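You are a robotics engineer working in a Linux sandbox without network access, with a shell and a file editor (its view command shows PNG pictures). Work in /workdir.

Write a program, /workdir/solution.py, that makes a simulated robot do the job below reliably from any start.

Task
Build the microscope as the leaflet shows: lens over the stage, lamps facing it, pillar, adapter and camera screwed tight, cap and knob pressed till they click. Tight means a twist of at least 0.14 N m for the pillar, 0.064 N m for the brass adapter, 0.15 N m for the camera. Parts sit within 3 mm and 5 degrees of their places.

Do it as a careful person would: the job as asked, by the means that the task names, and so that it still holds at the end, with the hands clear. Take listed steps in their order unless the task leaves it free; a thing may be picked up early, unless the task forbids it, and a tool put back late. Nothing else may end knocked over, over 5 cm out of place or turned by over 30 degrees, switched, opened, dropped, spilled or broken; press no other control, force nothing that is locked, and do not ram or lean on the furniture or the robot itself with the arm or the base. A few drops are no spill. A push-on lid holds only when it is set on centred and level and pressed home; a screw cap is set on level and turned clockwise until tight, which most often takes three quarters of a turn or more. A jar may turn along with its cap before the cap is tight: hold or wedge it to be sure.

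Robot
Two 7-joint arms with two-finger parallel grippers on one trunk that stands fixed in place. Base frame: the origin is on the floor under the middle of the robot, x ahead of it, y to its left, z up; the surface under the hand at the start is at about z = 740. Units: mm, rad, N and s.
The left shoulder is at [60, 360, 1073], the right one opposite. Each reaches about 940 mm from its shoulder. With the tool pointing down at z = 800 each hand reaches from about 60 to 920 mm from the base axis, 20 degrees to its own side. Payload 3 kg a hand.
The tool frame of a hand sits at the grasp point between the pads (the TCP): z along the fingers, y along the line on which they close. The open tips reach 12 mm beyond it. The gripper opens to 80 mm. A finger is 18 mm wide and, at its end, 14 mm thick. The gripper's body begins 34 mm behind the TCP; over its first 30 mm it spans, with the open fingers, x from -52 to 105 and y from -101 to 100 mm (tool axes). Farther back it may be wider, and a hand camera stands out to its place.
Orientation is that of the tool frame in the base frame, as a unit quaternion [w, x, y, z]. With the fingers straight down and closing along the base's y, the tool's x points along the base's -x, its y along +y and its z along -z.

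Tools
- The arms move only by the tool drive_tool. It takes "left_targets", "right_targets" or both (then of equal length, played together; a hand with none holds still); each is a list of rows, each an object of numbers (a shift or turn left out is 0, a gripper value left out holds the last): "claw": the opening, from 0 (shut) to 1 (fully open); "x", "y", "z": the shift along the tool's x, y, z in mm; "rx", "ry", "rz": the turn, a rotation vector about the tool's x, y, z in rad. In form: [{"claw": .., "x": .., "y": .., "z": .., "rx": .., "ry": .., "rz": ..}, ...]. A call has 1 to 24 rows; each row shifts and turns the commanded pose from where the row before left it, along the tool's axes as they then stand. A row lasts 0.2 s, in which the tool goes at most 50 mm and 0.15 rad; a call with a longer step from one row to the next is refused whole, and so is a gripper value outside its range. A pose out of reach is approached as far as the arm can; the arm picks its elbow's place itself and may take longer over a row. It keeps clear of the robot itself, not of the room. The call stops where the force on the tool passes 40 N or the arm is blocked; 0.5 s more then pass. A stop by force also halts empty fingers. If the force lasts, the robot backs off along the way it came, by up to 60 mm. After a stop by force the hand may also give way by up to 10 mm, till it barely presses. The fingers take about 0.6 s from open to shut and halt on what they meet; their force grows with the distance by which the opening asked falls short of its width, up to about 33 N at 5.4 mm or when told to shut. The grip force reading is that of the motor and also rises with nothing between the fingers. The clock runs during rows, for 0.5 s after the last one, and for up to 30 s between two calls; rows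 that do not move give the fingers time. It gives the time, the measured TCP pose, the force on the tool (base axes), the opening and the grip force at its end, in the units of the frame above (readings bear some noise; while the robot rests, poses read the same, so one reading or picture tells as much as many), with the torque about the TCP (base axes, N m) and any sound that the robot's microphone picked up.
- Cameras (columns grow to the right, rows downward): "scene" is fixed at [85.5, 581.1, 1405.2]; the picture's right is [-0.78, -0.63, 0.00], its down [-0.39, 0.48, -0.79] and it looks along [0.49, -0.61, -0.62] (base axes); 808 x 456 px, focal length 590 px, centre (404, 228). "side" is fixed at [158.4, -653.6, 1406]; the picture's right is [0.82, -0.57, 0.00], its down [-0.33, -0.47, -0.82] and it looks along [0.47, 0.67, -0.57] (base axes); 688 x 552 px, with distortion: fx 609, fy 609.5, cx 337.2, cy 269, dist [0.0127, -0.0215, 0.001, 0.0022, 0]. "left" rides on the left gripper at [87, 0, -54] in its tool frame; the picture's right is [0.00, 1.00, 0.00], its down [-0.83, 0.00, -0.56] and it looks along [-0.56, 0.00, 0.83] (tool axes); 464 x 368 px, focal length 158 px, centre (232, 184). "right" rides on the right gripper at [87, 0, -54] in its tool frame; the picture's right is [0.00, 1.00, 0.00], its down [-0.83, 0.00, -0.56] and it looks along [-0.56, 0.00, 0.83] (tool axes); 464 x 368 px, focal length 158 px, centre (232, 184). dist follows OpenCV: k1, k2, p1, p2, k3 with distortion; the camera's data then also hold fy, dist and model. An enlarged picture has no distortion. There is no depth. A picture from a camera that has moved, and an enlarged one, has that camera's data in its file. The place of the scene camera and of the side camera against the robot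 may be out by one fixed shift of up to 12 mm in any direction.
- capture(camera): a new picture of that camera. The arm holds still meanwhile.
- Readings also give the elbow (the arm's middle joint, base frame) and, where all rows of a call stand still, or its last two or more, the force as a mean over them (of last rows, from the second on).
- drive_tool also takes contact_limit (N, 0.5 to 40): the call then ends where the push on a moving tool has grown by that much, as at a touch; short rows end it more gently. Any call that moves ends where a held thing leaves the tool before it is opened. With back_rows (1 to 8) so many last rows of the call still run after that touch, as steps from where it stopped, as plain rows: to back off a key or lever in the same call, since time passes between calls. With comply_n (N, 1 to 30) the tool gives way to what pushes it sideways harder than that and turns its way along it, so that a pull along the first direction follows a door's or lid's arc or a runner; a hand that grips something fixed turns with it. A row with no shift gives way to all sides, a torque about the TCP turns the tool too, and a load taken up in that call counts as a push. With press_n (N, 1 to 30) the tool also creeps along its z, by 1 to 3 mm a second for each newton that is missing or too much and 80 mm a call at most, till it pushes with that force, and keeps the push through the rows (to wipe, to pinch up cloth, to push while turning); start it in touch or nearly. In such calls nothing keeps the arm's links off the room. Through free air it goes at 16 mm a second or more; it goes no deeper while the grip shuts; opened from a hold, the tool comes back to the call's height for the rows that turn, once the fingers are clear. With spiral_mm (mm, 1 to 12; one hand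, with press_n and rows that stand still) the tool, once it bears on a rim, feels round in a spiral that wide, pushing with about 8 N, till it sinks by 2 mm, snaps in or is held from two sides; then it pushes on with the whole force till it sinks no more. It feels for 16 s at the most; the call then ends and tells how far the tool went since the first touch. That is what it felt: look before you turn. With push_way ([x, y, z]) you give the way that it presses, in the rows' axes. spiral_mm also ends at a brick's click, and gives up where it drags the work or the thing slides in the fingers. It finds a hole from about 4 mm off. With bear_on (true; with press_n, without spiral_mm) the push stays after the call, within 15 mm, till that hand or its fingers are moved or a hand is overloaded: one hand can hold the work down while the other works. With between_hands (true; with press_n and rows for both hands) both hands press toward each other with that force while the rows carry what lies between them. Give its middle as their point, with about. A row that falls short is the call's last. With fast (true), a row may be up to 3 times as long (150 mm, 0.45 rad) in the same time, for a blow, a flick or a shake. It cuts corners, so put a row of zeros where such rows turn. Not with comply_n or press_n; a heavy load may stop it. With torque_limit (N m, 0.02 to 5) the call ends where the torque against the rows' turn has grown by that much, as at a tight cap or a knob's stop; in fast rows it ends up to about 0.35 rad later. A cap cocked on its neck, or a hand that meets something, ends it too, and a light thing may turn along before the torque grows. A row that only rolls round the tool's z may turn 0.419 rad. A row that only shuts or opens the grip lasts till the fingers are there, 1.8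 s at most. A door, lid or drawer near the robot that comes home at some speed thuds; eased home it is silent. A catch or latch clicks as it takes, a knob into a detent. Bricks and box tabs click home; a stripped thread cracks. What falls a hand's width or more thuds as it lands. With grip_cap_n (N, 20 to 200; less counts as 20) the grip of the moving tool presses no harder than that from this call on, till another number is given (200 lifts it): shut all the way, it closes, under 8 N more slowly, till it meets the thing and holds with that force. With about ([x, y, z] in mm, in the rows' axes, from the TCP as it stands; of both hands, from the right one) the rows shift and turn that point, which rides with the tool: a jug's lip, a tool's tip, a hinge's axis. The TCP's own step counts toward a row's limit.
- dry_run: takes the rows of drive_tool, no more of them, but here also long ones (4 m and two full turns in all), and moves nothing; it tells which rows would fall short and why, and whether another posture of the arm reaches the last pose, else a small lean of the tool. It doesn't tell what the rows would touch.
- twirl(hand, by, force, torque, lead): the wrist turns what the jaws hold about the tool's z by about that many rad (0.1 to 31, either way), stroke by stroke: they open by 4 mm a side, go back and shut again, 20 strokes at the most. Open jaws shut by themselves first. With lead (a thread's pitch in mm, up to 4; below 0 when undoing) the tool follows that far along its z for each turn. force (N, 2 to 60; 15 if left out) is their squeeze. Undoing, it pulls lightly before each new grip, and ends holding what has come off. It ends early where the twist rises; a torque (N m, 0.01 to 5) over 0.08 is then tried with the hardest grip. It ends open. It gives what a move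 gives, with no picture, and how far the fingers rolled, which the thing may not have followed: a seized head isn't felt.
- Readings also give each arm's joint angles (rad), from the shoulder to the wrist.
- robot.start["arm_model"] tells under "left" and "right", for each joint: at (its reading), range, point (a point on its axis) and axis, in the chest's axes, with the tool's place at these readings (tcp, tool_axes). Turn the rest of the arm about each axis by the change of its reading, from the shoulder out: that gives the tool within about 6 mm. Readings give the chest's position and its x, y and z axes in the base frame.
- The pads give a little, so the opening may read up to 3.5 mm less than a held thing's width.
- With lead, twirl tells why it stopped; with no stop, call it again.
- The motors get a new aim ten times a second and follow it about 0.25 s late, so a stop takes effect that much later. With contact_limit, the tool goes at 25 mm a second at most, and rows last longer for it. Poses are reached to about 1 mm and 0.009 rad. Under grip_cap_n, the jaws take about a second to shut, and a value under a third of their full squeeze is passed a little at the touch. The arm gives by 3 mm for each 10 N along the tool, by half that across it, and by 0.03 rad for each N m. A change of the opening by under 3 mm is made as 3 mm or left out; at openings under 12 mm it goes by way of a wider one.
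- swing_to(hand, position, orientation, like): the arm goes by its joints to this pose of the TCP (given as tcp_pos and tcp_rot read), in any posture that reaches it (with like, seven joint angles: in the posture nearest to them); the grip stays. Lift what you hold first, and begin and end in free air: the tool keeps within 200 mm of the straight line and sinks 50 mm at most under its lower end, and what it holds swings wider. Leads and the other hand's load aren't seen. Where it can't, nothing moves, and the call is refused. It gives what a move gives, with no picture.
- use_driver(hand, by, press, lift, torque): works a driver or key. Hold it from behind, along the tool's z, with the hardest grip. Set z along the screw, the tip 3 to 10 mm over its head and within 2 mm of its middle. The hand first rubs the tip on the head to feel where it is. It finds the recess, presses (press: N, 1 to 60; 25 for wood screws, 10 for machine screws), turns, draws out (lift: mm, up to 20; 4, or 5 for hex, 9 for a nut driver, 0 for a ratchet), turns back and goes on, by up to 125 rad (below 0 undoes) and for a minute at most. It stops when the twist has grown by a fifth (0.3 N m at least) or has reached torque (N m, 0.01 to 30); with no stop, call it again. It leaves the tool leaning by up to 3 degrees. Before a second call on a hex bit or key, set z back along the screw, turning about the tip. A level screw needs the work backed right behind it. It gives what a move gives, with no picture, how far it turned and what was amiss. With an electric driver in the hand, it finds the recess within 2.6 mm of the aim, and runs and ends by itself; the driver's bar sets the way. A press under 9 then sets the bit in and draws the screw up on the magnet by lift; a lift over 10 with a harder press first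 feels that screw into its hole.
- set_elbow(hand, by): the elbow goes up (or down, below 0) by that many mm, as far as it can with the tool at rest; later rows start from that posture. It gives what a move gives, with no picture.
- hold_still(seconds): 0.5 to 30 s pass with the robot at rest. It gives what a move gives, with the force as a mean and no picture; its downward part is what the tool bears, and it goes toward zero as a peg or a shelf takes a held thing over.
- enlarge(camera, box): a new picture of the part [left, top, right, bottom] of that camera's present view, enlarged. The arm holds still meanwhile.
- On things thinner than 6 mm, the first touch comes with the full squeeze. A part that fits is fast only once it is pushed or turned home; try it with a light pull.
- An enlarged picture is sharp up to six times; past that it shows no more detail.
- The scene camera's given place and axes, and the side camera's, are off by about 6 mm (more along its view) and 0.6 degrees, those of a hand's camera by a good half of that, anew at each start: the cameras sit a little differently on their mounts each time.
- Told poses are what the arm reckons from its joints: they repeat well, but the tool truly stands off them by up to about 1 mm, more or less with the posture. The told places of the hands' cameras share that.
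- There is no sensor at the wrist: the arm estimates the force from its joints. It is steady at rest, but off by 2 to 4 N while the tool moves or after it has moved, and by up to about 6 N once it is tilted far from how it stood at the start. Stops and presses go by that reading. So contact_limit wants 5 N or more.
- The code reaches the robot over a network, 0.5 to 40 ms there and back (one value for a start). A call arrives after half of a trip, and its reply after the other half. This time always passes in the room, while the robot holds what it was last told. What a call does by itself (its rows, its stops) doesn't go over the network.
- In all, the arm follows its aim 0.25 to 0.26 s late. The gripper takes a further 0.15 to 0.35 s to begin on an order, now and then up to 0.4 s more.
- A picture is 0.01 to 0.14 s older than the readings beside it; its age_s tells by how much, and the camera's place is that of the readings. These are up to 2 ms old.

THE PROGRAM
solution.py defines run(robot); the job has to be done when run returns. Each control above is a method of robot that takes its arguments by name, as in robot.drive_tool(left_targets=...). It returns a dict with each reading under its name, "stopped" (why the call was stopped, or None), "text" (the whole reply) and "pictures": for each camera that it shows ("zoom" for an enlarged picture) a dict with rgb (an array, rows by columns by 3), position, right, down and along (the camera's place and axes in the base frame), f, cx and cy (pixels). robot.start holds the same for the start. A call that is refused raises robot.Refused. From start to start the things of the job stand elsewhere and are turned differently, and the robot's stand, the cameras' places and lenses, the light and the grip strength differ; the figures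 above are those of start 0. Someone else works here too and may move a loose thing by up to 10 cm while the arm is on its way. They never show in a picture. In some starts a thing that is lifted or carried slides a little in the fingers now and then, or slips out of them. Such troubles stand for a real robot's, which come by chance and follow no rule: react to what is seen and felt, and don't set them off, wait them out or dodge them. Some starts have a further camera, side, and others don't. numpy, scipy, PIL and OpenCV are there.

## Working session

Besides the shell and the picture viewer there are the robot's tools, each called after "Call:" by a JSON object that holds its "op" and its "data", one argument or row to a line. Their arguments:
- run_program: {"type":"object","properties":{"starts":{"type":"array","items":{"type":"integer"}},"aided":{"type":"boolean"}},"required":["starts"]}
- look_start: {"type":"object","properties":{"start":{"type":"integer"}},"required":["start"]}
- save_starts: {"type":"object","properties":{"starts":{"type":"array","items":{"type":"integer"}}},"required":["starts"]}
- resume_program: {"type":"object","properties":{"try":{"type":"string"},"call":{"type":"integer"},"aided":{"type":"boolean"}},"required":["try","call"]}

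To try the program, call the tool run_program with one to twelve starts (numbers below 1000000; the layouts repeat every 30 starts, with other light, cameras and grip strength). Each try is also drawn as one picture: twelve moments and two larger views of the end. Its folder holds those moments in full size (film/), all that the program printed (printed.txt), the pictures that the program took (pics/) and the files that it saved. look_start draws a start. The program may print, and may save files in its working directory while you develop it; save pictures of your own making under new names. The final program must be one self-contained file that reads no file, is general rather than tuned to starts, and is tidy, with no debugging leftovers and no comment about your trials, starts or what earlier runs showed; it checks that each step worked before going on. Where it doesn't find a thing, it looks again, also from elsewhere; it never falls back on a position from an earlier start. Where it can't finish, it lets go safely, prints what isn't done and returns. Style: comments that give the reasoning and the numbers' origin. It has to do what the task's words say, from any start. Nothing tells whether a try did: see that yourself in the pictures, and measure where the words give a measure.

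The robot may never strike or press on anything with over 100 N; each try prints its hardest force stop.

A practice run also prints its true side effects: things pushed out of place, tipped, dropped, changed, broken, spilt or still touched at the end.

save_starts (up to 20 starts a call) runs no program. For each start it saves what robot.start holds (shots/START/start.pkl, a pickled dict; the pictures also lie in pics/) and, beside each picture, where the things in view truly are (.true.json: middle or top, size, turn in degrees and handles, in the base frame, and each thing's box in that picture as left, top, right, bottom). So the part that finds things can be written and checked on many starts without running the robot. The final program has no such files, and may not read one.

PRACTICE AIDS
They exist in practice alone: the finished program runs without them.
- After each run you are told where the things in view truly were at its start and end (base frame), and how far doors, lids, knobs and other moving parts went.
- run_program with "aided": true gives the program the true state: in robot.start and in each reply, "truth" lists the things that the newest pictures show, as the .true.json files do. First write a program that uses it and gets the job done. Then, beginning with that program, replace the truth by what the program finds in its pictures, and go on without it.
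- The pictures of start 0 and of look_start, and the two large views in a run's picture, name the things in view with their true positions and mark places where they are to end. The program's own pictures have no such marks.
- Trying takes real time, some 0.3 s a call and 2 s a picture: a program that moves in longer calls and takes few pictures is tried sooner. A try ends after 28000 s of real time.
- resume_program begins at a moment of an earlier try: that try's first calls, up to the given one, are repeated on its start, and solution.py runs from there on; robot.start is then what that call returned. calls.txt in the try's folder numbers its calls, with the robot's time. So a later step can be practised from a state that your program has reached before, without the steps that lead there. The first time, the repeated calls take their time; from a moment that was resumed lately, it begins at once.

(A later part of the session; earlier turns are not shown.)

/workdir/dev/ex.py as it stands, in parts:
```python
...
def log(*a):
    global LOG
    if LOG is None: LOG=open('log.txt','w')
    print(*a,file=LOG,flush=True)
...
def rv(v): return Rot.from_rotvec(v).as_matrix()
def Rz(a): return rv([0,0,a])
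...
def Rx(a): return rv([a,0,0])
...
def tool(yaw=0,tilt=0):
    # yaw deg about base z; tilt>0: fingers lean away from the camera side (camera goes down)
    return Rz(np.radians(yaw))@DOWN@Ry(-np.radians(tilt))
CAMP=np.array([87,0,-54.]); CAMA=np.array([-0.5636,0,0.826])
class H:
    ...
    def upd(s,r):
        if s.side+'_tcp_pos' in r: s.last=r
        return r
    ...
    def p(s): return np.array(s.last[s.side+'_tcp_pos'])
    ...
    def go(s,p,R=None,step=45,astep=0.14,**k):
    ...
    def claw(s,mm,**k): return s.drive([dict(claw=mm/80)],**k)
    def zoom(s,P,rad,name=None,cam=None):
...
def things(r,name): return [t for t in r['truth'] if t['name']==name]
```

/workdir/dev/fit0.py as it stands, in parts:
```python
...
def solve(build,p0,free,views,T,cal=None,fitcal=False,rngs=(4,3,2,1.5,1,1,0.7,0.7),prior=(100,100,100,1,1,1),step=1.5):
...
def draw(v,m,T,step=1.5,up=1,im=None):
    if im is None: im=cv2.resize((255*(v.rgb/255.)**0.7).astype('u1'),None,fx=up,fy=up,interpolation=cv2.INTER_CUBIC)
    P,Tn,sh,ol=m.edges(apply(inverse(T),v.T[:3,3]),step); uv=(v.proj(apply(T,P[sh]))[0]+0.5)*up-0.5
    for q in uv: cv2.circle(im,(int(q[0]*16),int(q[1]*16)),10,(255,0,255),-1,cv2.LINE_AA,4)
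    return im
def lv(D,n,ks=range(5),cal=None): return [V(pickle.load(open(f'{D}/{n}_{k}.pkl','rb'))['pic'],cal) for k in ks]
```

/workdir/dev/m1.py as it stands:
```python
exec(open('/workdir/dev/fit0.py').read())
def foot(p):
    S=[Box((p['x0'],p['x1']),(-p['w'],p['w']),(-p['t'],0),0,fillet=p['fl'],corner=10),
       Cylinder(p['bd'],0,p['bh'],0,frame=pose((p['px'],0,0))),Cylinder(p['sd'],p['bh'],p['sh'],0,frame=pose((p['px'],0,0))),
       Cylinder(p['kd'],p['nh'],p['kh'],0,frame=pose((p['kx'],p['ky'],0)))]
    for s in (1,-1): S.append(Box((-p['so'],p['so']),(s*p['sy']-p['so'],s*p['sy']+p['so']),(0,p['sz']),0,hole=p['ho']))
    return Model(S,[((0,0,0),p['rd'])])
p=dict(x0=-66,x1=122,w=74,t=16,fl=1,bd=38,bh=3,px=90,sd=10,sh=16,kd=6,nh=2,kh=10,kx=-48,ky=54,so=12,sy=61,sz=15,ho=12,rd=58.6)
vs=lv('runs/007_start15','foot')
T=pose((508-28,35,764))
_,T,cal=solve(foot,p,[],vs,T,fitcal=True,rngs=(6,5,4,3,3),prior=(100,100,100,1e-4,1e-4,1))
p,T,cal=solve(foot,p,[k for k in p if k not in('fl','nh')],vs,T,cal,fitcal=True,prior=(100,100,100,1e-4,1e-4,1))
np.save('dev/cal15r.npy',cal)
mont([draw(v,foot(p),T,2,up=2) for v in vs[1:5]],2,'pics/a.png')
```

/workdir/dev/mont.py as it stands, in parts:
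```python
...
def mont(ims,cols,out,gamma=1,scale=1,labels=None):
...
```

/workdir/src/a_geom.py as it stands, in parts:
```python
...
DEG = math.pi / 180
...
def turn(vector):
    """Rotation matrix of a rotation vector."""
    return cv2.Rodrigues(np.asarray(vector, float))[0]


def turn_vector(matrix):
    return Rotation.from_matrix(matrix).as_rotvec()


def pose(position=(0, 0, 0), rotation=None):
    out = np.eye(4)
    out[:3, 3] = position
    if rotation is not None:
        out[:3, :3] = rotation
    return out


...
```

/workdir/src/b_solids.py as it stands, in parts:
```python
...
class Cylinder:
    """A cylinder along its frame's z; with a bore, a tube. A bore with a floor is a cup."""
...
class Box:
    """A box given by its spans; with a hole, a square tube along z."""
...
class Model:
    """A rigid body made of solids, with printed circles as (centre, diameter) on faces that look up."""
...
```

View /workdir/pics/a.png

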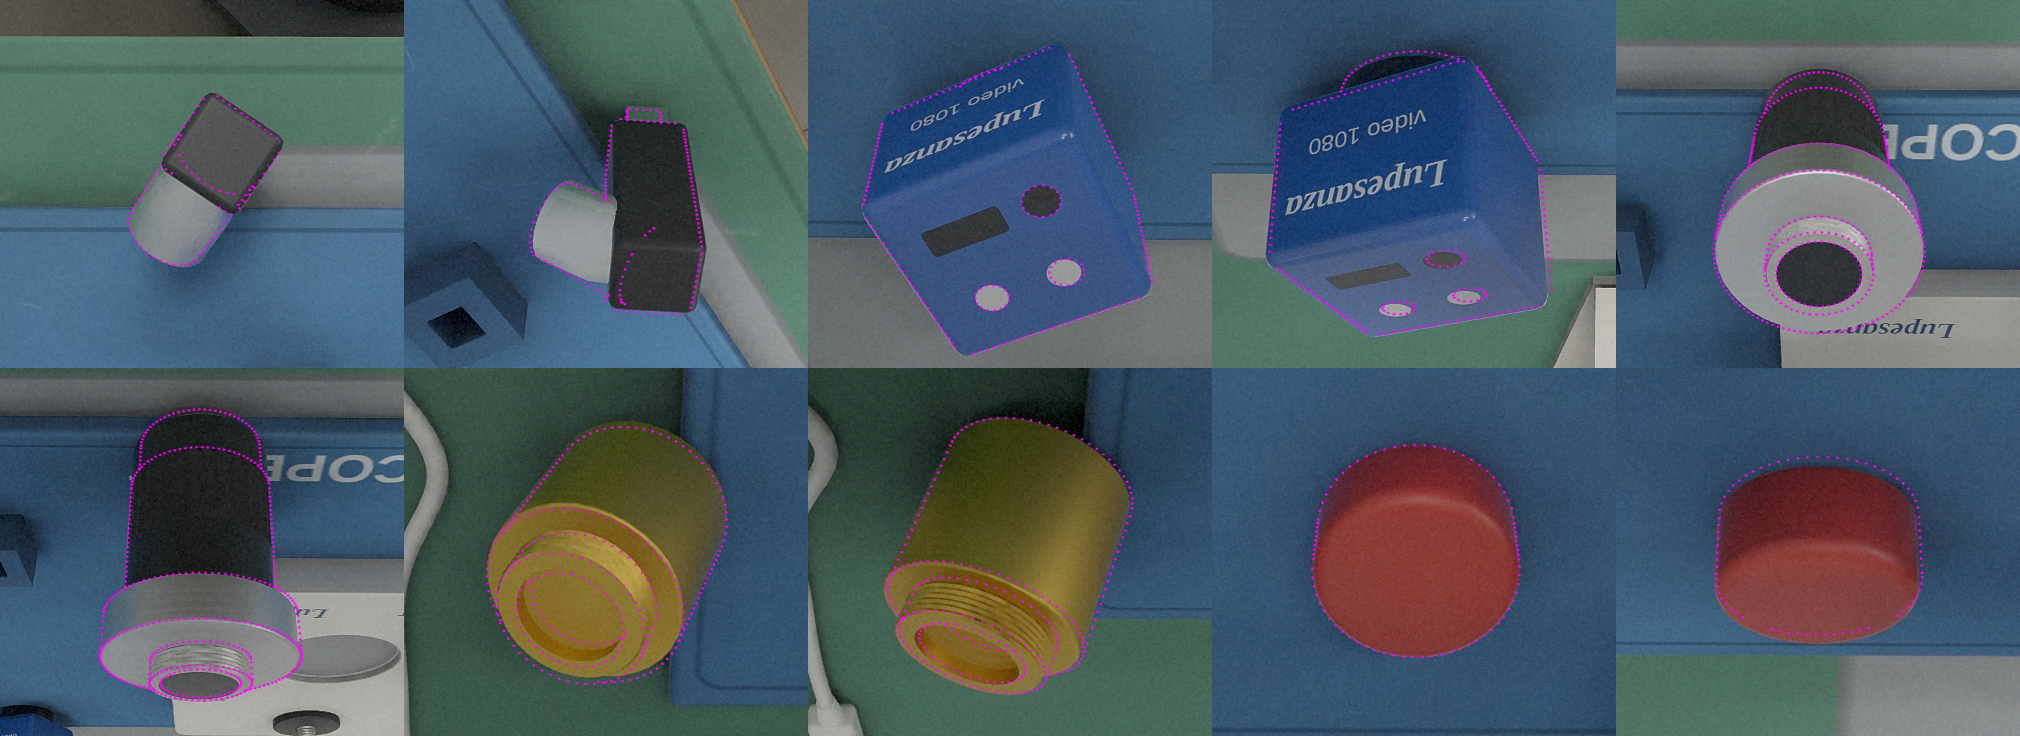

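```bash
cd /workdir; cat > solution.py <<'E'
import sys; sys.path.insert(0,'/workdir/dev')
from ex import *
def run(robot):
    R=H(robot,'right'); L=H(robot,'left')
    P=np.array(things(robot.start,'microscope foot')[0]['centre'])
    def sweep(h):
        for k,(yaw,tilt,d) in enumerate([(0,-34,240),(0,0,240),(0,20,260),(0,0,330),(45,0,260),(80,0,260),(45,-25,260),(0,-15,280),(-45,-25,260),(-45,0,260),(-80,0,260),(0,-34,330),(0,-34,240)]):
            Rr=tool(yaw,tilt)
            tcp=P-Rr@(CAMP+CAMA*d)
            h.go([*h.p[:2],max(h.p[2],1000)])
            h.go([*tcp[:2],max(1000,tcp[2])],Rr)
            h.go(tcp)
            h.zoom(P,110,'%sa_%d'%(h.side,k))
            h.upd(robot.hold_still(seconds=1))
            h.zoom(P,110,'%s_%d'%(h.side,k))
        h.go([*h.p[:2],1050],tool())
    L.go([450,450,1100])
    sweep(R)
    R.go([450,-450,1100])
    sweep(L)
E
```

```text
(no output)
```

Call:
{"op": "run_program", "data": {
  "starts": [5],
  "aided": true
}}

```text
start 5: the program ran to its end; ended at 137 s after 160 calls; force stops 0; side effects: none; picture: runs/009_start5/film.png
truly, at the start (base frame, mm): stage disc middle [393.0, 225.0, 761.0], turned -90.0 degrees; lamp middle [352.0, 33.0, 757.0], turned -111.0 degrees; lamp middle [677.0, -226.0, 748.0], turned -40.0 degrees; height sleeve middle [669.0, 280.0, 775.0], turned -150.0 degrees; focus arm middle [479.0, 300.0, 765.0], turned -90.0 degrees; zoom lens middle [593.0, -45.0, 784.0], turned -90.0 degrees; dimmer knob middle [490.0, 384.0, 756.0], turned -15.0 degrees; pillar middle [593.0, 215.0, 837.0], turned -90.0 degrees; pillar cap middle [668.0, -122.0, 747.0], turned 47.0 degrees; brass adapter middle [578.0, -118.0, 766.0], turned 149.0 degrees; camera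 middle [499.0, -69.0, 771.0], turned 14.0 degrees; white charging lead middle [617.0, -310.0, 742.0]; small flat plug middle [716.0, -284.0, 744.0], turned -90.0 degrees; wide plug middle [717.0, -336.0, 744.0], turned -90.0 degrees; microscope foot middle [508.0, 85.0, 764.0], turned -90.0 degrees; microscope work board middle [493.0, 85.0, 751.0], turned -90.0 degrees
truly, at the end (base frame, mm): stage disc middle [393.0, 225.0, 761.0], turned -90.0 degrees; lamp middle [352.0, 33.0, 757.0], turned -111.0 degrees; lamp middle [677.0, -226.0, 748.0], turned -40.0 degrees; height sleeve middle [669.0, 280.0, 775.0], turned -150.0 degrees; focus arm middle [479.0, 300.0, 765.0], turned -90.0 degrees; zoom lens middle [593.0, -45.0, 784.0], turned -90.0 degrees; dimmer knob middle [490.0, 384.0, 756.0], turned -15.0 degrees; pillar middle [593.0, 215.0, 837.0], turned -90.0 degrees; pillar cap middle [668.0, -122.0, 747.0], turned 47.0 degrees; brass adapter middle [578.0, -118.0, 766.0], turned 149.0 degrees; camera middle [499.0, -69.0, 771.0], turned 14.0 degrees; microscope foot middle [508.0, 85.0, 764.0], turned -90.0 degrees; microscope work board middle [493.0, 85.0, 751.0], turned -90.0 degrees; microscope leaflet middle [807.0, 68.0, 873.0], turned -91.0 degrees; black charging lead middle [617.0, -434.0, 742.0]; white charging lead middle [618.0, -558.0, 742.0]
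```

```bash
cd /workdir; D=$(ls -d runs/* | tail -1); cat $D/log.txt; cat > dev/m3.py <<E
exec(open('/workdir/dev/m1.py').read().split("vs=lv")[0])
import io,contextlib
D='$D'
p.update({'x0': -67, 'x1': 123, 'w': 75, 't': 16, 'bd': 37.6, 'bh': 3.45, 'px': 90, 'sd': 9.3, 'sh': 15.17, 'kd': 4.9, 'kh': 10.2, 'kx': -48.5, 'ky': 54, 'so': 10.9, 'sy': 60, 'sz': 14.86, 'ho': 10.6, 'rd': 59.1})
for side in ('right','left'):
  for suf in ('a',''):
    vs=lv(D,side+suf,range(13)); T=pose((480,85,764))
    _,T,cal=solve(foot,p,[],vs,T,fitcal=True,prior=(100,100,100,1e-4,1e-4,1),rngs=(7,5,4,3,2,1.5,1,1),step=3)
  for v in vs:
        with contextlib.redirect_stdout(io.StringIO()):
            _,T1,_=solve(foot,p,[],[v],T,cal,rngs=(2,1.5,1,.7,.7),step=3)
        print(T1[:3,3]-T[:3,3],np.degrees(turn_vector(T1[:3,:3])))
E
python3 dev/m3.py
```

```text
go err right [ 450. -450. 1100.] [ 2.3 -0.6 -0.2] [-0.  0. -0.]
n 6509 med 0.176 T [480.65  85.35 763.8 ] [-0.   -0.   -0.11] cal [-1.15  0.13 -7.43] [ 0.03 -0.01  0.27]
{}
n 6492 med 0.136 T [480.59  85.31 763.7 ] [-0.   -0.   -0.07] cal [-1.17  0.32 -7.44] [0.07 0.   0.24]
{}
[-0.06  0.21 -0.38] [-0.01  0.07 -0.05]
[-0.01  0.09  0.09] [-0.02  0.01 -0.08]
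[-0.05 -0.02  0.23] [ 0.03  0.02 -0.06]
[-0.18  0.05  0.13] [ 0.05 -0.02 -0.1 ]
[ 0.02  0.25 -0.84] [ 0.07 -0.28  0.  ]
[ 0.06 -0.08  0.05] [-0.03 -0.05 -0.06]
[-0.05 -0.04 -0.08] [ 0.11 -0.11 -0.07]
[-0.03  0.05 -0.13] [-0.06 -0.04 -0.07]
[-0.06 -0.01  0.12] [-0.14 -0.04 -0.07]
[ 0.24 -0.06  0.06] [-0.12  0.02 -0.16]
[-0.02  0.07 -0.01] [-0.05  0.04 -0.14]
[-0.04  0.    0.16] [-0.05 -0.08 -0.05]
[ 0.1  -0.07  0.06] [-0.09  0.02 -0.05]
n 6536 med 0.159 T [480.04  85.32 765.25] [ 0.   -0.    0.27] cal [ 0.92 -4.48 -2.06] [-0.13  0.16 -0.31]
{}
n 6544 med 0.147 T [480.03  85.32 765.03] [ 0.   -0.    0.21] cal [ 0.65 -4.46 -1.92] [-0.13  0.21 -0.27]
{}
[ 0.1 -0.1  0.2] [0.06 0.09 0.24]
[-0.11  0.18 -0.21] [-0.08 -0.07  0.2 ]
[-0.03  0.27 -0.09] [-0.17  0.01  0.15]
[-0.2   0.51  0.19] [-0.01 -0.07  0.2 ]
[ 0.4   0.23 -0.59] [ 0.07 -0.38  0.27]
[0.08 0.31 0.03] [-0.03 -0.13  0.21]
[-0.18 -0.11  0.07] [ 0.11 -0.01  0.21]
[ 0.06 -0.06 -0.24] [-0.06 -0.05  0.2 ]
[-0.05  0.03  0.01] [ 0.01 -0.06  0.23]
[ 0.15 -0.04 -0.18] [-0.18  0.08  0.17]
[ 0.12 -0.12  0.11] [-0.07  0.1   0.18]
[ 0.07 -0.07  0.38] [0.05 0.21 0.19]
[ 0.18 -0.07  0.26] [0.06 0.08 0.2 ]
```

```bash
cd /workdir; cat > solution.py <<'E'
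import sys; sys.path.insert(0,'/workdir/dev')
from ex import *
def run(robot):
    R=H(robot,'right'); L=H(robot,'left')
    T={}
    for t in robot.start['truth']:
        n=t['name'].split()[-1]
        if n in T: n+='2'
        T[n]=t
    F=np.array(T['foot']['centre'])
    def sweep(h,items):
        for n,P,rad,d,views in items:
            P=np.array(T[n]['centre']) if P is None else P
            for k,(yaw,tilt) in enumerate(views):
                Rr=tool(yaw,tilt)
                tcp=P-Rr@(CAMP+CAMA*d)
                h.go([*h.p[:2],max(h.p[2],1000)])
                h.go([*tcp[:2],1000],Rr)
                h.go(tcp); h.upd(robot.hold_still(seconds=1))
                h.zoom(P,rad,'%s_%d'%(n,k))
        h.go([*h.p[:2],1050],tool())
    V=[(0,-34),(0,0),(60,0),(-60,0),(0,30)]
    R.go([450,-450,1100])
    sweep(L,[('disc',None,38,190,V),('knob',None,22,170,V),('arm',None,75,220,V+[(50,30)]),('sleeve',None,45,200,[(0,-34),(0,0),(-60,0),(-40,20),(-20,-20)]),
      ('ptop',np.array(T['pillar']['centre'])+[0,0,75],25,170,V),('pbot',np.array(T['pillar']['centre'])-[0,0,75],35,220,[(0,20),(20,35)]),
      ('shaft',F+[-76,54,5],14,150,V),('sock',F+[-28,60,10],20,150,V),('stud',F+[62,0,8],24,150,V[:3]+[(20,30)]),('rec',F+[-28,0,0],36,160,V),('lamp',None,38,180,V)])
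    L.go([450,450,1100])
    sweep(R,[('lamp2',None,38,180,V),('lens',None,48,200,V)])
E
```

```text
(no output)
```

Call:
{"op": "run_program", "data": {
  "starts": [5],
  "aided": true
}}

```text
start 5: the program ran to its end; ended at 400 s after 314 calls; force stops 1, the hardest at 40 N; side effects: none; picture: runs/010_start5/film.png
truly, at the start (base frame, mm): stage disc middle [393.0, 225.0, 761.0], turned -90.0 degrees; lamp middle [352.0, 33.0, 757.0], turned -111.0 degrees; lamp middle [677.0, -226.0, 748.0], turned -40.0 degrees; height sleeve middle [669.0, 280.0, 775.0], turned -150.0 degrees; focus arm middle [479.0, 300.0, 765.0], turned -90.0 degrees; zoom lens middle [593.0, -45.0, 784.0], turned -90.0 degrees; dimmer knob middle [490.0, 384.0, 756.0], turned -15.0 degrees; pillar middle [593.0, 215.0, 837.0], turned -90.0 degrees; pillar cap middle [668.0, -122.0, 747.0], turned 47.0 degrees; brass adapter middle [578.0, -118.0, 766.0], turned 149.0 degrees; camera middle [499.0, -69.0, 771.0], turned 14.0 degrees; white charging lead middle [617.0, -310.0, 742.0]; small flat plug middle [716.0, -284.0, 744.0], turned -90.0 degrees; wide plug middle [717.0, -336.0, 744.0], turned -90.0 degrees; microscope foot middle [508.0, 85.0, 764.0], turned -90.0 degrees; microscope work board middle [493.0, 85.0, 751.0], turned -90.0 degrees
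truly, at the end (base frame, mm): stage disc middle [393.0, 225.0, 761.0], turned -90.0 degrees; lamp middle [352.0, 33.0, 757.0], turned -111.0 degrees; lamp middle [677.0, -226.0, 748.0], turned -40.0 degrees; height sleeve middle [669.0, 280.0, 775.0], turned -150.0 degrees; focus arm middle [479.0, 300.0, 765.0], turned -90.0 degrees; zoom lens middle [593.0, -45.0, 784.0], turned -90.0 degrees; dimmer knob middle [490.0, 384.0, 756.0], turned -15.0 degrees; pillar middle [593.0, 215.0, 837.0], turned -90.0 degrees; pillar cap middle [668.0, -122.0, 747.0], turned 47.0 degrees; brass adapter middle [578.0, -118.0, 766.0], turned 149.0 degrees; camera middle [499.0, -69.0, 771.0], turned 14.0 degrees; microscope foot middle [508.0, 85.0, 764.0], turned -90.0 degrees; microscope work board middle [493.0, 85.0, 751.0], turned -90.0 degrees; microscope leaflet middle [807.0, 68.0, 873.0], turned -91.0 degrees; white charging lead middle [617.0, -310.0, 742.0]; small flat plug middle [716.0, -284.0, 744.0], turned -90.0 degrees
```

```bash
cd /workdir; D=$(ls -d runs/* | tail -1); cat $D/log.txt; python3 dev/mont.py 5 0.7 0.8 $D/{ptop_4,pbot_1,shaft_4,sock_1,stud_3,rec_4,arm_4,arm_5,disc_4,lamp_0}.pkl
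```

```text
go err left [ 324.14  225.   1000.  ] [16.26  2.7   0.6 ] [0.06 0.11 0.24]
go err left [324.14 225.   840.11] [ 17.06   2.   157.39] [0. 0. 0.]
go err left [ 531.02  384.   1000.  ] [-1.52  1.6   0.5 ] [ 0. -0. -0.]
go err left [ 383.1  300.  1000. ] [4.3 1.  1.2] [0.01 0.02 0.05]
go err left [383.1  300.   857.11] [  5.7    0.8  139.49] [0. 0. 0.]
go err left [434.46 139.   838.9 ] [-1.86  1.    0.3 ] [-0.    0.01  0.  ]
STOP stopped in row 4 (left hand): the force on the tool passed its limit at 40 N (the readings are from after the stop); the commanded pose is now the measured one
go err left [521.13 145.   830.57] [-0.33 -0.7  39.83] [-0.    0.01 -0.  ]
go err left [ 450.  450. 1100.] [-2.3 -0.4  0.6] [ 0.  0. -0.]
go err right [ 717.97 -226.   1000.  ] [-5.37 -3.3   1.2 ] [-0.   -0.01  0.  ]
go err right [ 717.4 -226.2 1000. ] [ -0.3  -0.4 -18.7] [-0. -0. -0.]
go err right [ 617.15 -226.    822.77] [-0.85  1.8   0.33] [-0.  0.  0.]
go err right [ 616.4 -225.7 1000. ] [ 1.9  0.  -1.2] [0. 0. 0.]
```

View /workdir/pics/a.png

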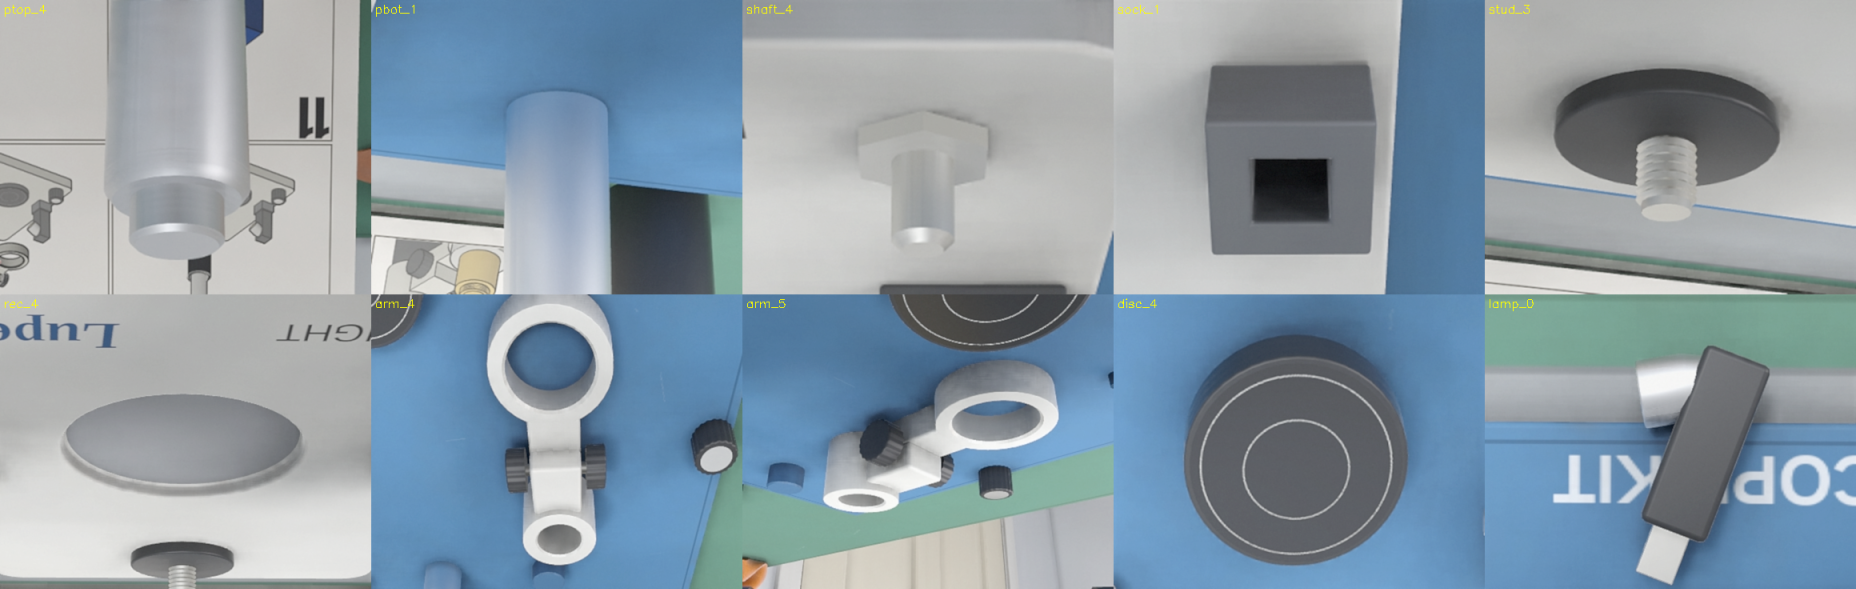

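```bash
cd /workdir; cat > dev/m4.py <<'E'
exec(open('/workdir/dev/fit0.py').read())
D='runs/010_start5'
calL=np.r_[0.65,-4.46,-1.92,np.radians([-0.13,0.21,-0.27])]; calR=np.r_[-1.17,0.32,-7.44,np.radians([0.07,0,0.24])]
out=[]; UP=(100,100,100,1e-4,1e-4,1e-4); YAW=(100,100,100,1e-4,1e-4,1)
import io,contextlib
def go(n,build,p,free,T,cal,prior=(100,100,100,1,1,1),show=(1,),ks=range(5),r0=(4,3,2,2),step=1.0):
    vs=lv(D,n,ks,cal=cal); print('==',n)
    with contextlib.redirect_stdout(io.StringIO()): _,T,cal=solve(build,p,[],vs,T,cal,prior=prior,rngs=r0)
    p,T,cal=solve(build,p,free or list(p),vs,T,cal,prior=prior,rngs=(r0[-1],r0[-1],1.5,1,1,.7,.7,.5,.5),step=step)
    for k in show: out.append(draw(vs[k],build(p),T,1.5)[:,40:-40])
    return T,cal
go('disc',lambda p:Model([Cylinder(p['d'],p['z'],11,0,fillet=p['fl'])],[((0,0,11),p['a']),((0,0,11),p['b'])]),dict(d=58,z=0,fl=0.8,a=50,b=28),0,pose((393,225,757)),calL,UP,(4,))
go('knob',lambda p:Model([Cylinder(p['d'],p['z'],17,0,fillet=p['fl'])],[((0,0,17),p['a'])]),dict(d=21.5,z=0,fl=0.8,a=16),0,pose((490,384,749)),calL,UP,(4,))
def arm(p): return Model([Cylinder(p['cd'],0,p['ch'],0,bore=p['cb'],fillet=0.6),Cylinder(p['rd'],p['r0'],p['rh'],0,bore=p['rb'],frame=pose((-p['L'],0,0)),fillet=0.6),
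   Box((p['b0'],-15),(-p['bw'],p['bw']),(p['bz'],p['bh']),0,fillet=1.5),Box((-67,-40),(-p['nw'],p['nw']),(0,p['nh']),0,fillet=0.5),
   Cylinder(p['kd'],-p['kl'],p['kl'],0,frame=pose((p['kx'],0,p['kz']),turn(X*90*DEG)),fillet=0.6)])
go('arm',arm,dict(cd=42,ch=34,cb=26,rd=56,r0=0,rh=16,rb=41,L=90,b0=-46,bw=13,bz=0,bh=30,nw=12,nh=14,kd=22,kl=27,kx=-32,kz=18),0,pose((479+69.5-21,300,749)),calL,YAW,(0,4,5),range(6))
go('sleeve',lambda p:Model([Cylinder(p['d'],p['z'],70,0,bore=p['b'],fillet=0.5)]),dict(d=36,z=0,b=26.5),0,pose((669,280,741)),calL,UP,(1,))
go('ptop',lambda p:Model([Cylinder(p['d'],100,p['z'],0,fillet=p['fl']),Cylinder(p['s'],p['z']-1,178,0,fillet=p['f2'])]),dict(d=25,z=170,s=16,fl=1,f2=1),0,pose((593,215,749)),calL,UP,(4,))
go('shaft',lambda p:Model([Cylinder(p['d'],2,p['z'],0,fillet=1)]),dict(d=6,z=11),0,pose((431.5,139.3,765)),calL,UP,(4,),r0=(2,1.5,1))
go('sock',lambda p:Model([Box((-p['a'],p['a']),(-p['a'],p['a']),(0,p['z']),0,hole=p['h'],fillet=0.4)]),dict(a=11,z=15,h=10.6),0,pose((480,145.3,765)),calL,YAW,(1,),r0=(2,1.5,1),ks=[1,2,3,4])
go('stud',lambda p:Model([Cylinder(p['d'],0,p['z'],0,fillet=0.5),Cylinder(p['s'],2,p['h'],0,fillet=0.8)]),dict(d=38,z=3,s=10,h=16),0,pose((570,85.3,765)),calL,UP,(3,),r0=(2,1.5,1),ks=range(4))
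go('rec',lambda p:Model([Cylinder(90,p['z'],0,0,bore=p['d'])]),dict(d=59,z=-4),0,pose((480,85.3,765)),calL,UP,(1,),r0=(2,1.5,1))
def lamp(p):
    H=pose((p['hx'],0,p['hz']),turn(Y*p['ha']*DEG))
    return Model([Box((-p['a'],p['a']),(-p['b'],p['b']),(p['pl'],61),0,fillet=p['fl']),Box((-p['p'],p['p']),(-p['q'],p['q']),(p['z0'],p['pl']),0),Cylinder(p['hd'],-19,0,0,frame=H,fillet=0.3)])
pl=dict(a=9,b=9,pl=13,fl=1.2,p=5,q=5,z0=0,hx=20,hz=42,ha=125,hd=17)
R=turn(Z*(-111+90)*DEG)@turn(X*90*DEG)
a=turn(Z*(-21)*DEG); zz=-a@X; xx=-a@Y; R=np.column_stack([xx,np.cross(zz,xx),zz])
go('lamp',lamp,pl,0,pose(np.array([352,33,758.])-R@[8,0,30.5],R),calL,show=(0,1,4),r0=(5,4,3,2))
def lens(p): return Model([Cylinder(p['d0'],p['zb'],p['z0'],0,fillet=0.5),Cylinder(p['d1'],p['z0'],p['z1'],0),Cylinder(p['d2'],p['z1'],p['z2'],0,fillet=0.5),Cylinder(p['d3'],p['z2'],73,0)],[((0,0,73),p['d4'])])
go('lens',lens,dict(zb=0,d0=36,z0=15,d1=40,z1=56,d2=50,z2=67,d3=25,d4=20),0,pose((593.6,-44.7,747.7)),calR,UP,(4,))
mont(out,5,'pics/a.png')
E
python3 dev/m4.py | grep -v '^n '
```

```text
== disc
{'d': 57.68, 'z': 0.11, 'fl': 0.92, 'a': 49.87, 'b': 27.94}
== knob
{'d': 22.02, 'z': -0.7, 'fl': 1.34, 'a': 16.05}
== arm
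{'cd': 42.21, 'ch': 32.64, 'cb': 25.05, 'rd': 56.03, 'r0': -1.19, 'rh': 15.36, 'rb': 41.0, 'L': 89.41, 'b0': -47.53, 'bw': 12.96, 'bz': -0.22, 'bh': 29.38, 'nw': 13.1, 'nh': 14.0, 'kd': 20.99, 'kl': 26.15, 'kx': -31.68, 'kz': 16.67}
== sleeve
{'d': 35.99, 'z': 0.51, 'b': 25.49}
== ptop
{'d': 25.0, 'z': 169.54, 's': 16.0, 'fl': 1.63, 'f2': 1.22}
== shaft
{'d': 5.77, 'z': 11.06}
== sock
{'a': 10.92, 'z': 14.83, 'h': 10.59}
== stud
{'d': 37.64, 'z': 4.0, 's': 10.0, 'h': 15.56}
== rec
{'d': 58.86, 'z': -4.5}
== lamp
{'a': 8.76, 'b': 8.66, 'pl': 13.67, 'fl': 1.54, 'p': 4.94, 'q': 4.8, 'z0': 0.59, 'hx': 19.62, 'hz': 42.3, 'ha': 124.61, 'hd': 17.0}
== lens
{'zb': 1.7, 'd0': 39.73, 'z0': 13.37, 'd1': 39.51, 'z1': 54.68, 'd2': 49.93, 'z2': 66.6, 'd3': 25.0, 'd4': 19.54}
```

View /workdir/pics/a.png

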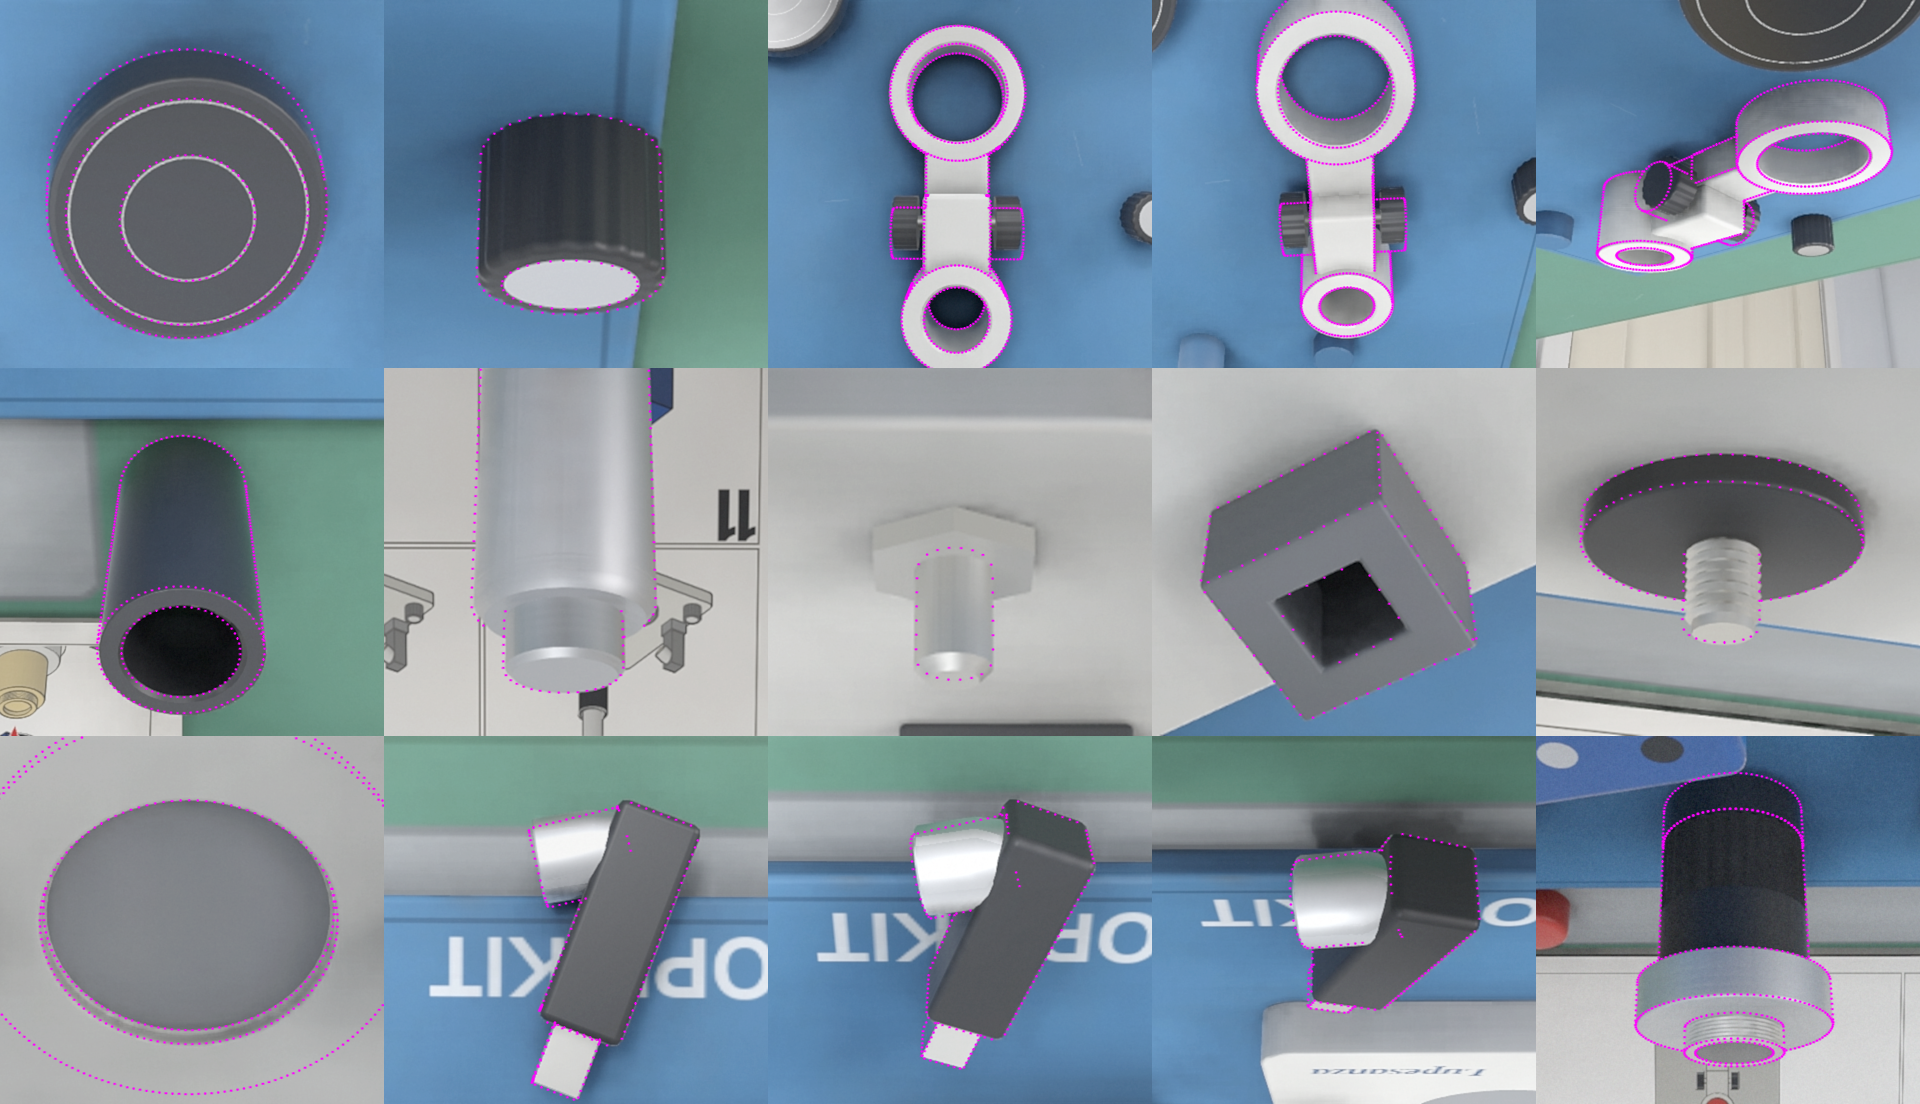

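```bash
cd /workdir
cat > solution.py <<'E'
import sys; sys.path.insert(0,'/workdir/dev')
from ex import *
def run(robot):
    R=H(robot,'right'); L=H(robot,'left')
    data=[]; rng=np.random.default_rng(0)
    L.go([400,500,1150])
    for k in range(45):
        p=np.array([rng.uniform(380,720),rng.uniform(-450,100),rng.uniform(1020,1120)])
        a=rng.uniform(0,6.28); t=np.radians(rng.uniform(0,55))
        Rr=rv(np.array([np.cos(a),np.sin(a),0])*t)@tool(rng.uniform(-40,110),0)
        b=(R.p,R.R,R.q); t0=R.last['time']
        r=R.go(p,Rr)
        data.append((b,(p,Rr),(R.p,R.R,R.q),r['time']-t0))
        if np.linalg.norm(R.p-p)>4: log(r['text'].split('time:')[0],[l for l in r['text'].split('\n') if 'short' in l])
    pickle.dump((robot.start['arm_model'],data),open('kin.pkl','wb'))
    # hands together at 45 degrees each
    C=np.array([500,0,1050.])
    R.go([500,-250,1050],tool(0,0)); R.go([500,-250,1050],tool(90,0))
    TR=Rx(np.radians(45))@tool(90,0)@Rz(np.pi*0); TL=Rx(-np.radians(45))@tool(0,0)
    R.go(C+[0,-100,0],TR); R.claw(18); R.go(C); L.claw(30)
    axis=-TL[:,2]
    L.go(C+axis*200,TL)
    for d in (150,100,70,50,40,33,25,15):
        r=L.go(C+axis*d,TL); log(d,L.p-C-axis*d,L.F,[l for l in r['text'].split('\n') if 'short' in l or 'clear' in l])
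    log(R.q,L.q)
    robot.capture(camera='scene')
E
```

```text
(no output)
```

Call:
{"op": "run_program", "data": {
  "starts": [7],
  "aided": true
}}

```text
start 7: the program ran to its end; ended at 145 s after 62 calls; force stops 0; side effects: none; picture: runs/011_start7/film.png
truly, at the start (base frame, mm): stage disc middle [543.0, 125.0, 761.0], turned -90.0 degrees; lamp middle [585.0, -164.0, 757.0], turned 21.0 degrees; lamp middle [475.0, -275.0, 749.0], turned -12.0 degrees; height sleeve middle [855.0, 200.0, 757.0], turned -87.0 degrees; focus arm middle [629.0, 200.0, 765.0], turned -90.0 degrees; zoom lens middle [805.0, -66.0, 767.0], turned 142.0 degrees; dimmer knob middle [587.0, 304.0, 753.0], turned 175.0 degrees; pillar middle [743.0, 115.0, 837.0], turned -90.0 degrees; pillar cap middle [729.0, -224.0, 755.0], turned -10.0 degrees; brass adapter middle [808.0, -260.0, 762.0], turned -142.0 degrees; camera middle [505.0, -97.0, 771.0], turned -80.0 degrees; microscope foot middle [658.0, -15.0, 764.0], turned -90.0 degrees; microscope work board middle [643.0, -15.0, 751.0], turned -90.0 degrees
truly, at the end (base frame, mm): stage disc middle [543.0, 125.0, 761.0], turned -90.0 degrees; lamp middle [585.0, -164.0, 757.0], turned 21.0 degrees; lamp middle [475.0, -275.0, 749.0], turned -12.0 degrees; height sleeve middle [855.0, 200.0, 757.0], turned -87.0 degrees; focus arm middle [629.0, 200.0, 765.0], turned -90.0 degrees; zoom lens middle [805.0, -66.0, 767.0], turned 142.0 degrees; dimmer knob middle [587.0, 304.0, 753.0], turned 175.0 degrees; pillar middle [743.0, 115.0, 837.0], turned -90.0 degrees; pillar cap middle [729.0, -224.0, 755.0], turned -10.0 degrees; brass adapter middle [808.0, -260.0, 762.0], turned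 -142.0 degrees; camera middle [505.0, -97.0, 771.0], turned -80.0 degrees; microscope foot middle [658.0, -15.0, 764.0], turned -90.0 degrees; microscope work board middle [643.0, -15.0, 751.0], turned -90.0 degrees
```

```bash
cd /workdir; D=$(ls -d runs/* | tail -1); cut -c1-330 $D/log.txt | grep -v "^go err" | tail -24; ls $D/pics | tail -3; cp $(ls $D/pics/*scene.png | tail -1) pics/a.png
```

```text
 ['right hand out of reach, approached as far as the arm can: row 11 (row 11: the arm is stretched; short by 21.0 mm and 0.07 rad)']
 ['right hand out of reach, approached as far as the arm can: row 10 (row 10: joint 1 at its end (1 is at the shoulder); short by 28.0 mm and 0.07 rad)']
 ['right hand out of reach, approached as far as the arm can: row 12 (row 12: the arm is stretched; short by 28.0 mm and 0.14 rad)']
 ['right hand out of reach, approached as far as the arm can: row 7 (row 7: the arm is stretched; short by 9.0 mm and 0.087 rad)']
 ['right hand out of reach, approached as far as the arm can: row 1 (row 1: the arm is stretched; short by 14.0 mm and 0.122 rad)']
150 [ 1.5   0.43 -0.07] [ 0.1 -3.2  0.6] []
100 [-0.8  -0.31 -0.21] [ 0.3 -2.6 -1.3] []
70 [0.1 0.  0.6] [-0.4 -1.1 -0.3] []
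50 [ 0.8   0.54 -0.76] [ 0.5 -1.3 -1. ] []
40 [-0.6  -0.28 -0.28] [ 1.2 -2.6 -1.2] []
33 [-0.1  -0.73  0.57] [ 1.3 -1.2  0.1] []
25 [-0.1   0.72 -0.28] [ 0.2 -1.1  0.1] []
15 [0.8  0.69 1.39] [-0.5  0.9  1.4] []
[ 0.93 -0.04 -0.35  2.29  1.09  0.72 -1.8 ] [ 0.44 -0.07  0.1   2.3   1.07  0.76 -0.22]
000_side.png
082_scene.json
082_scene.png
```

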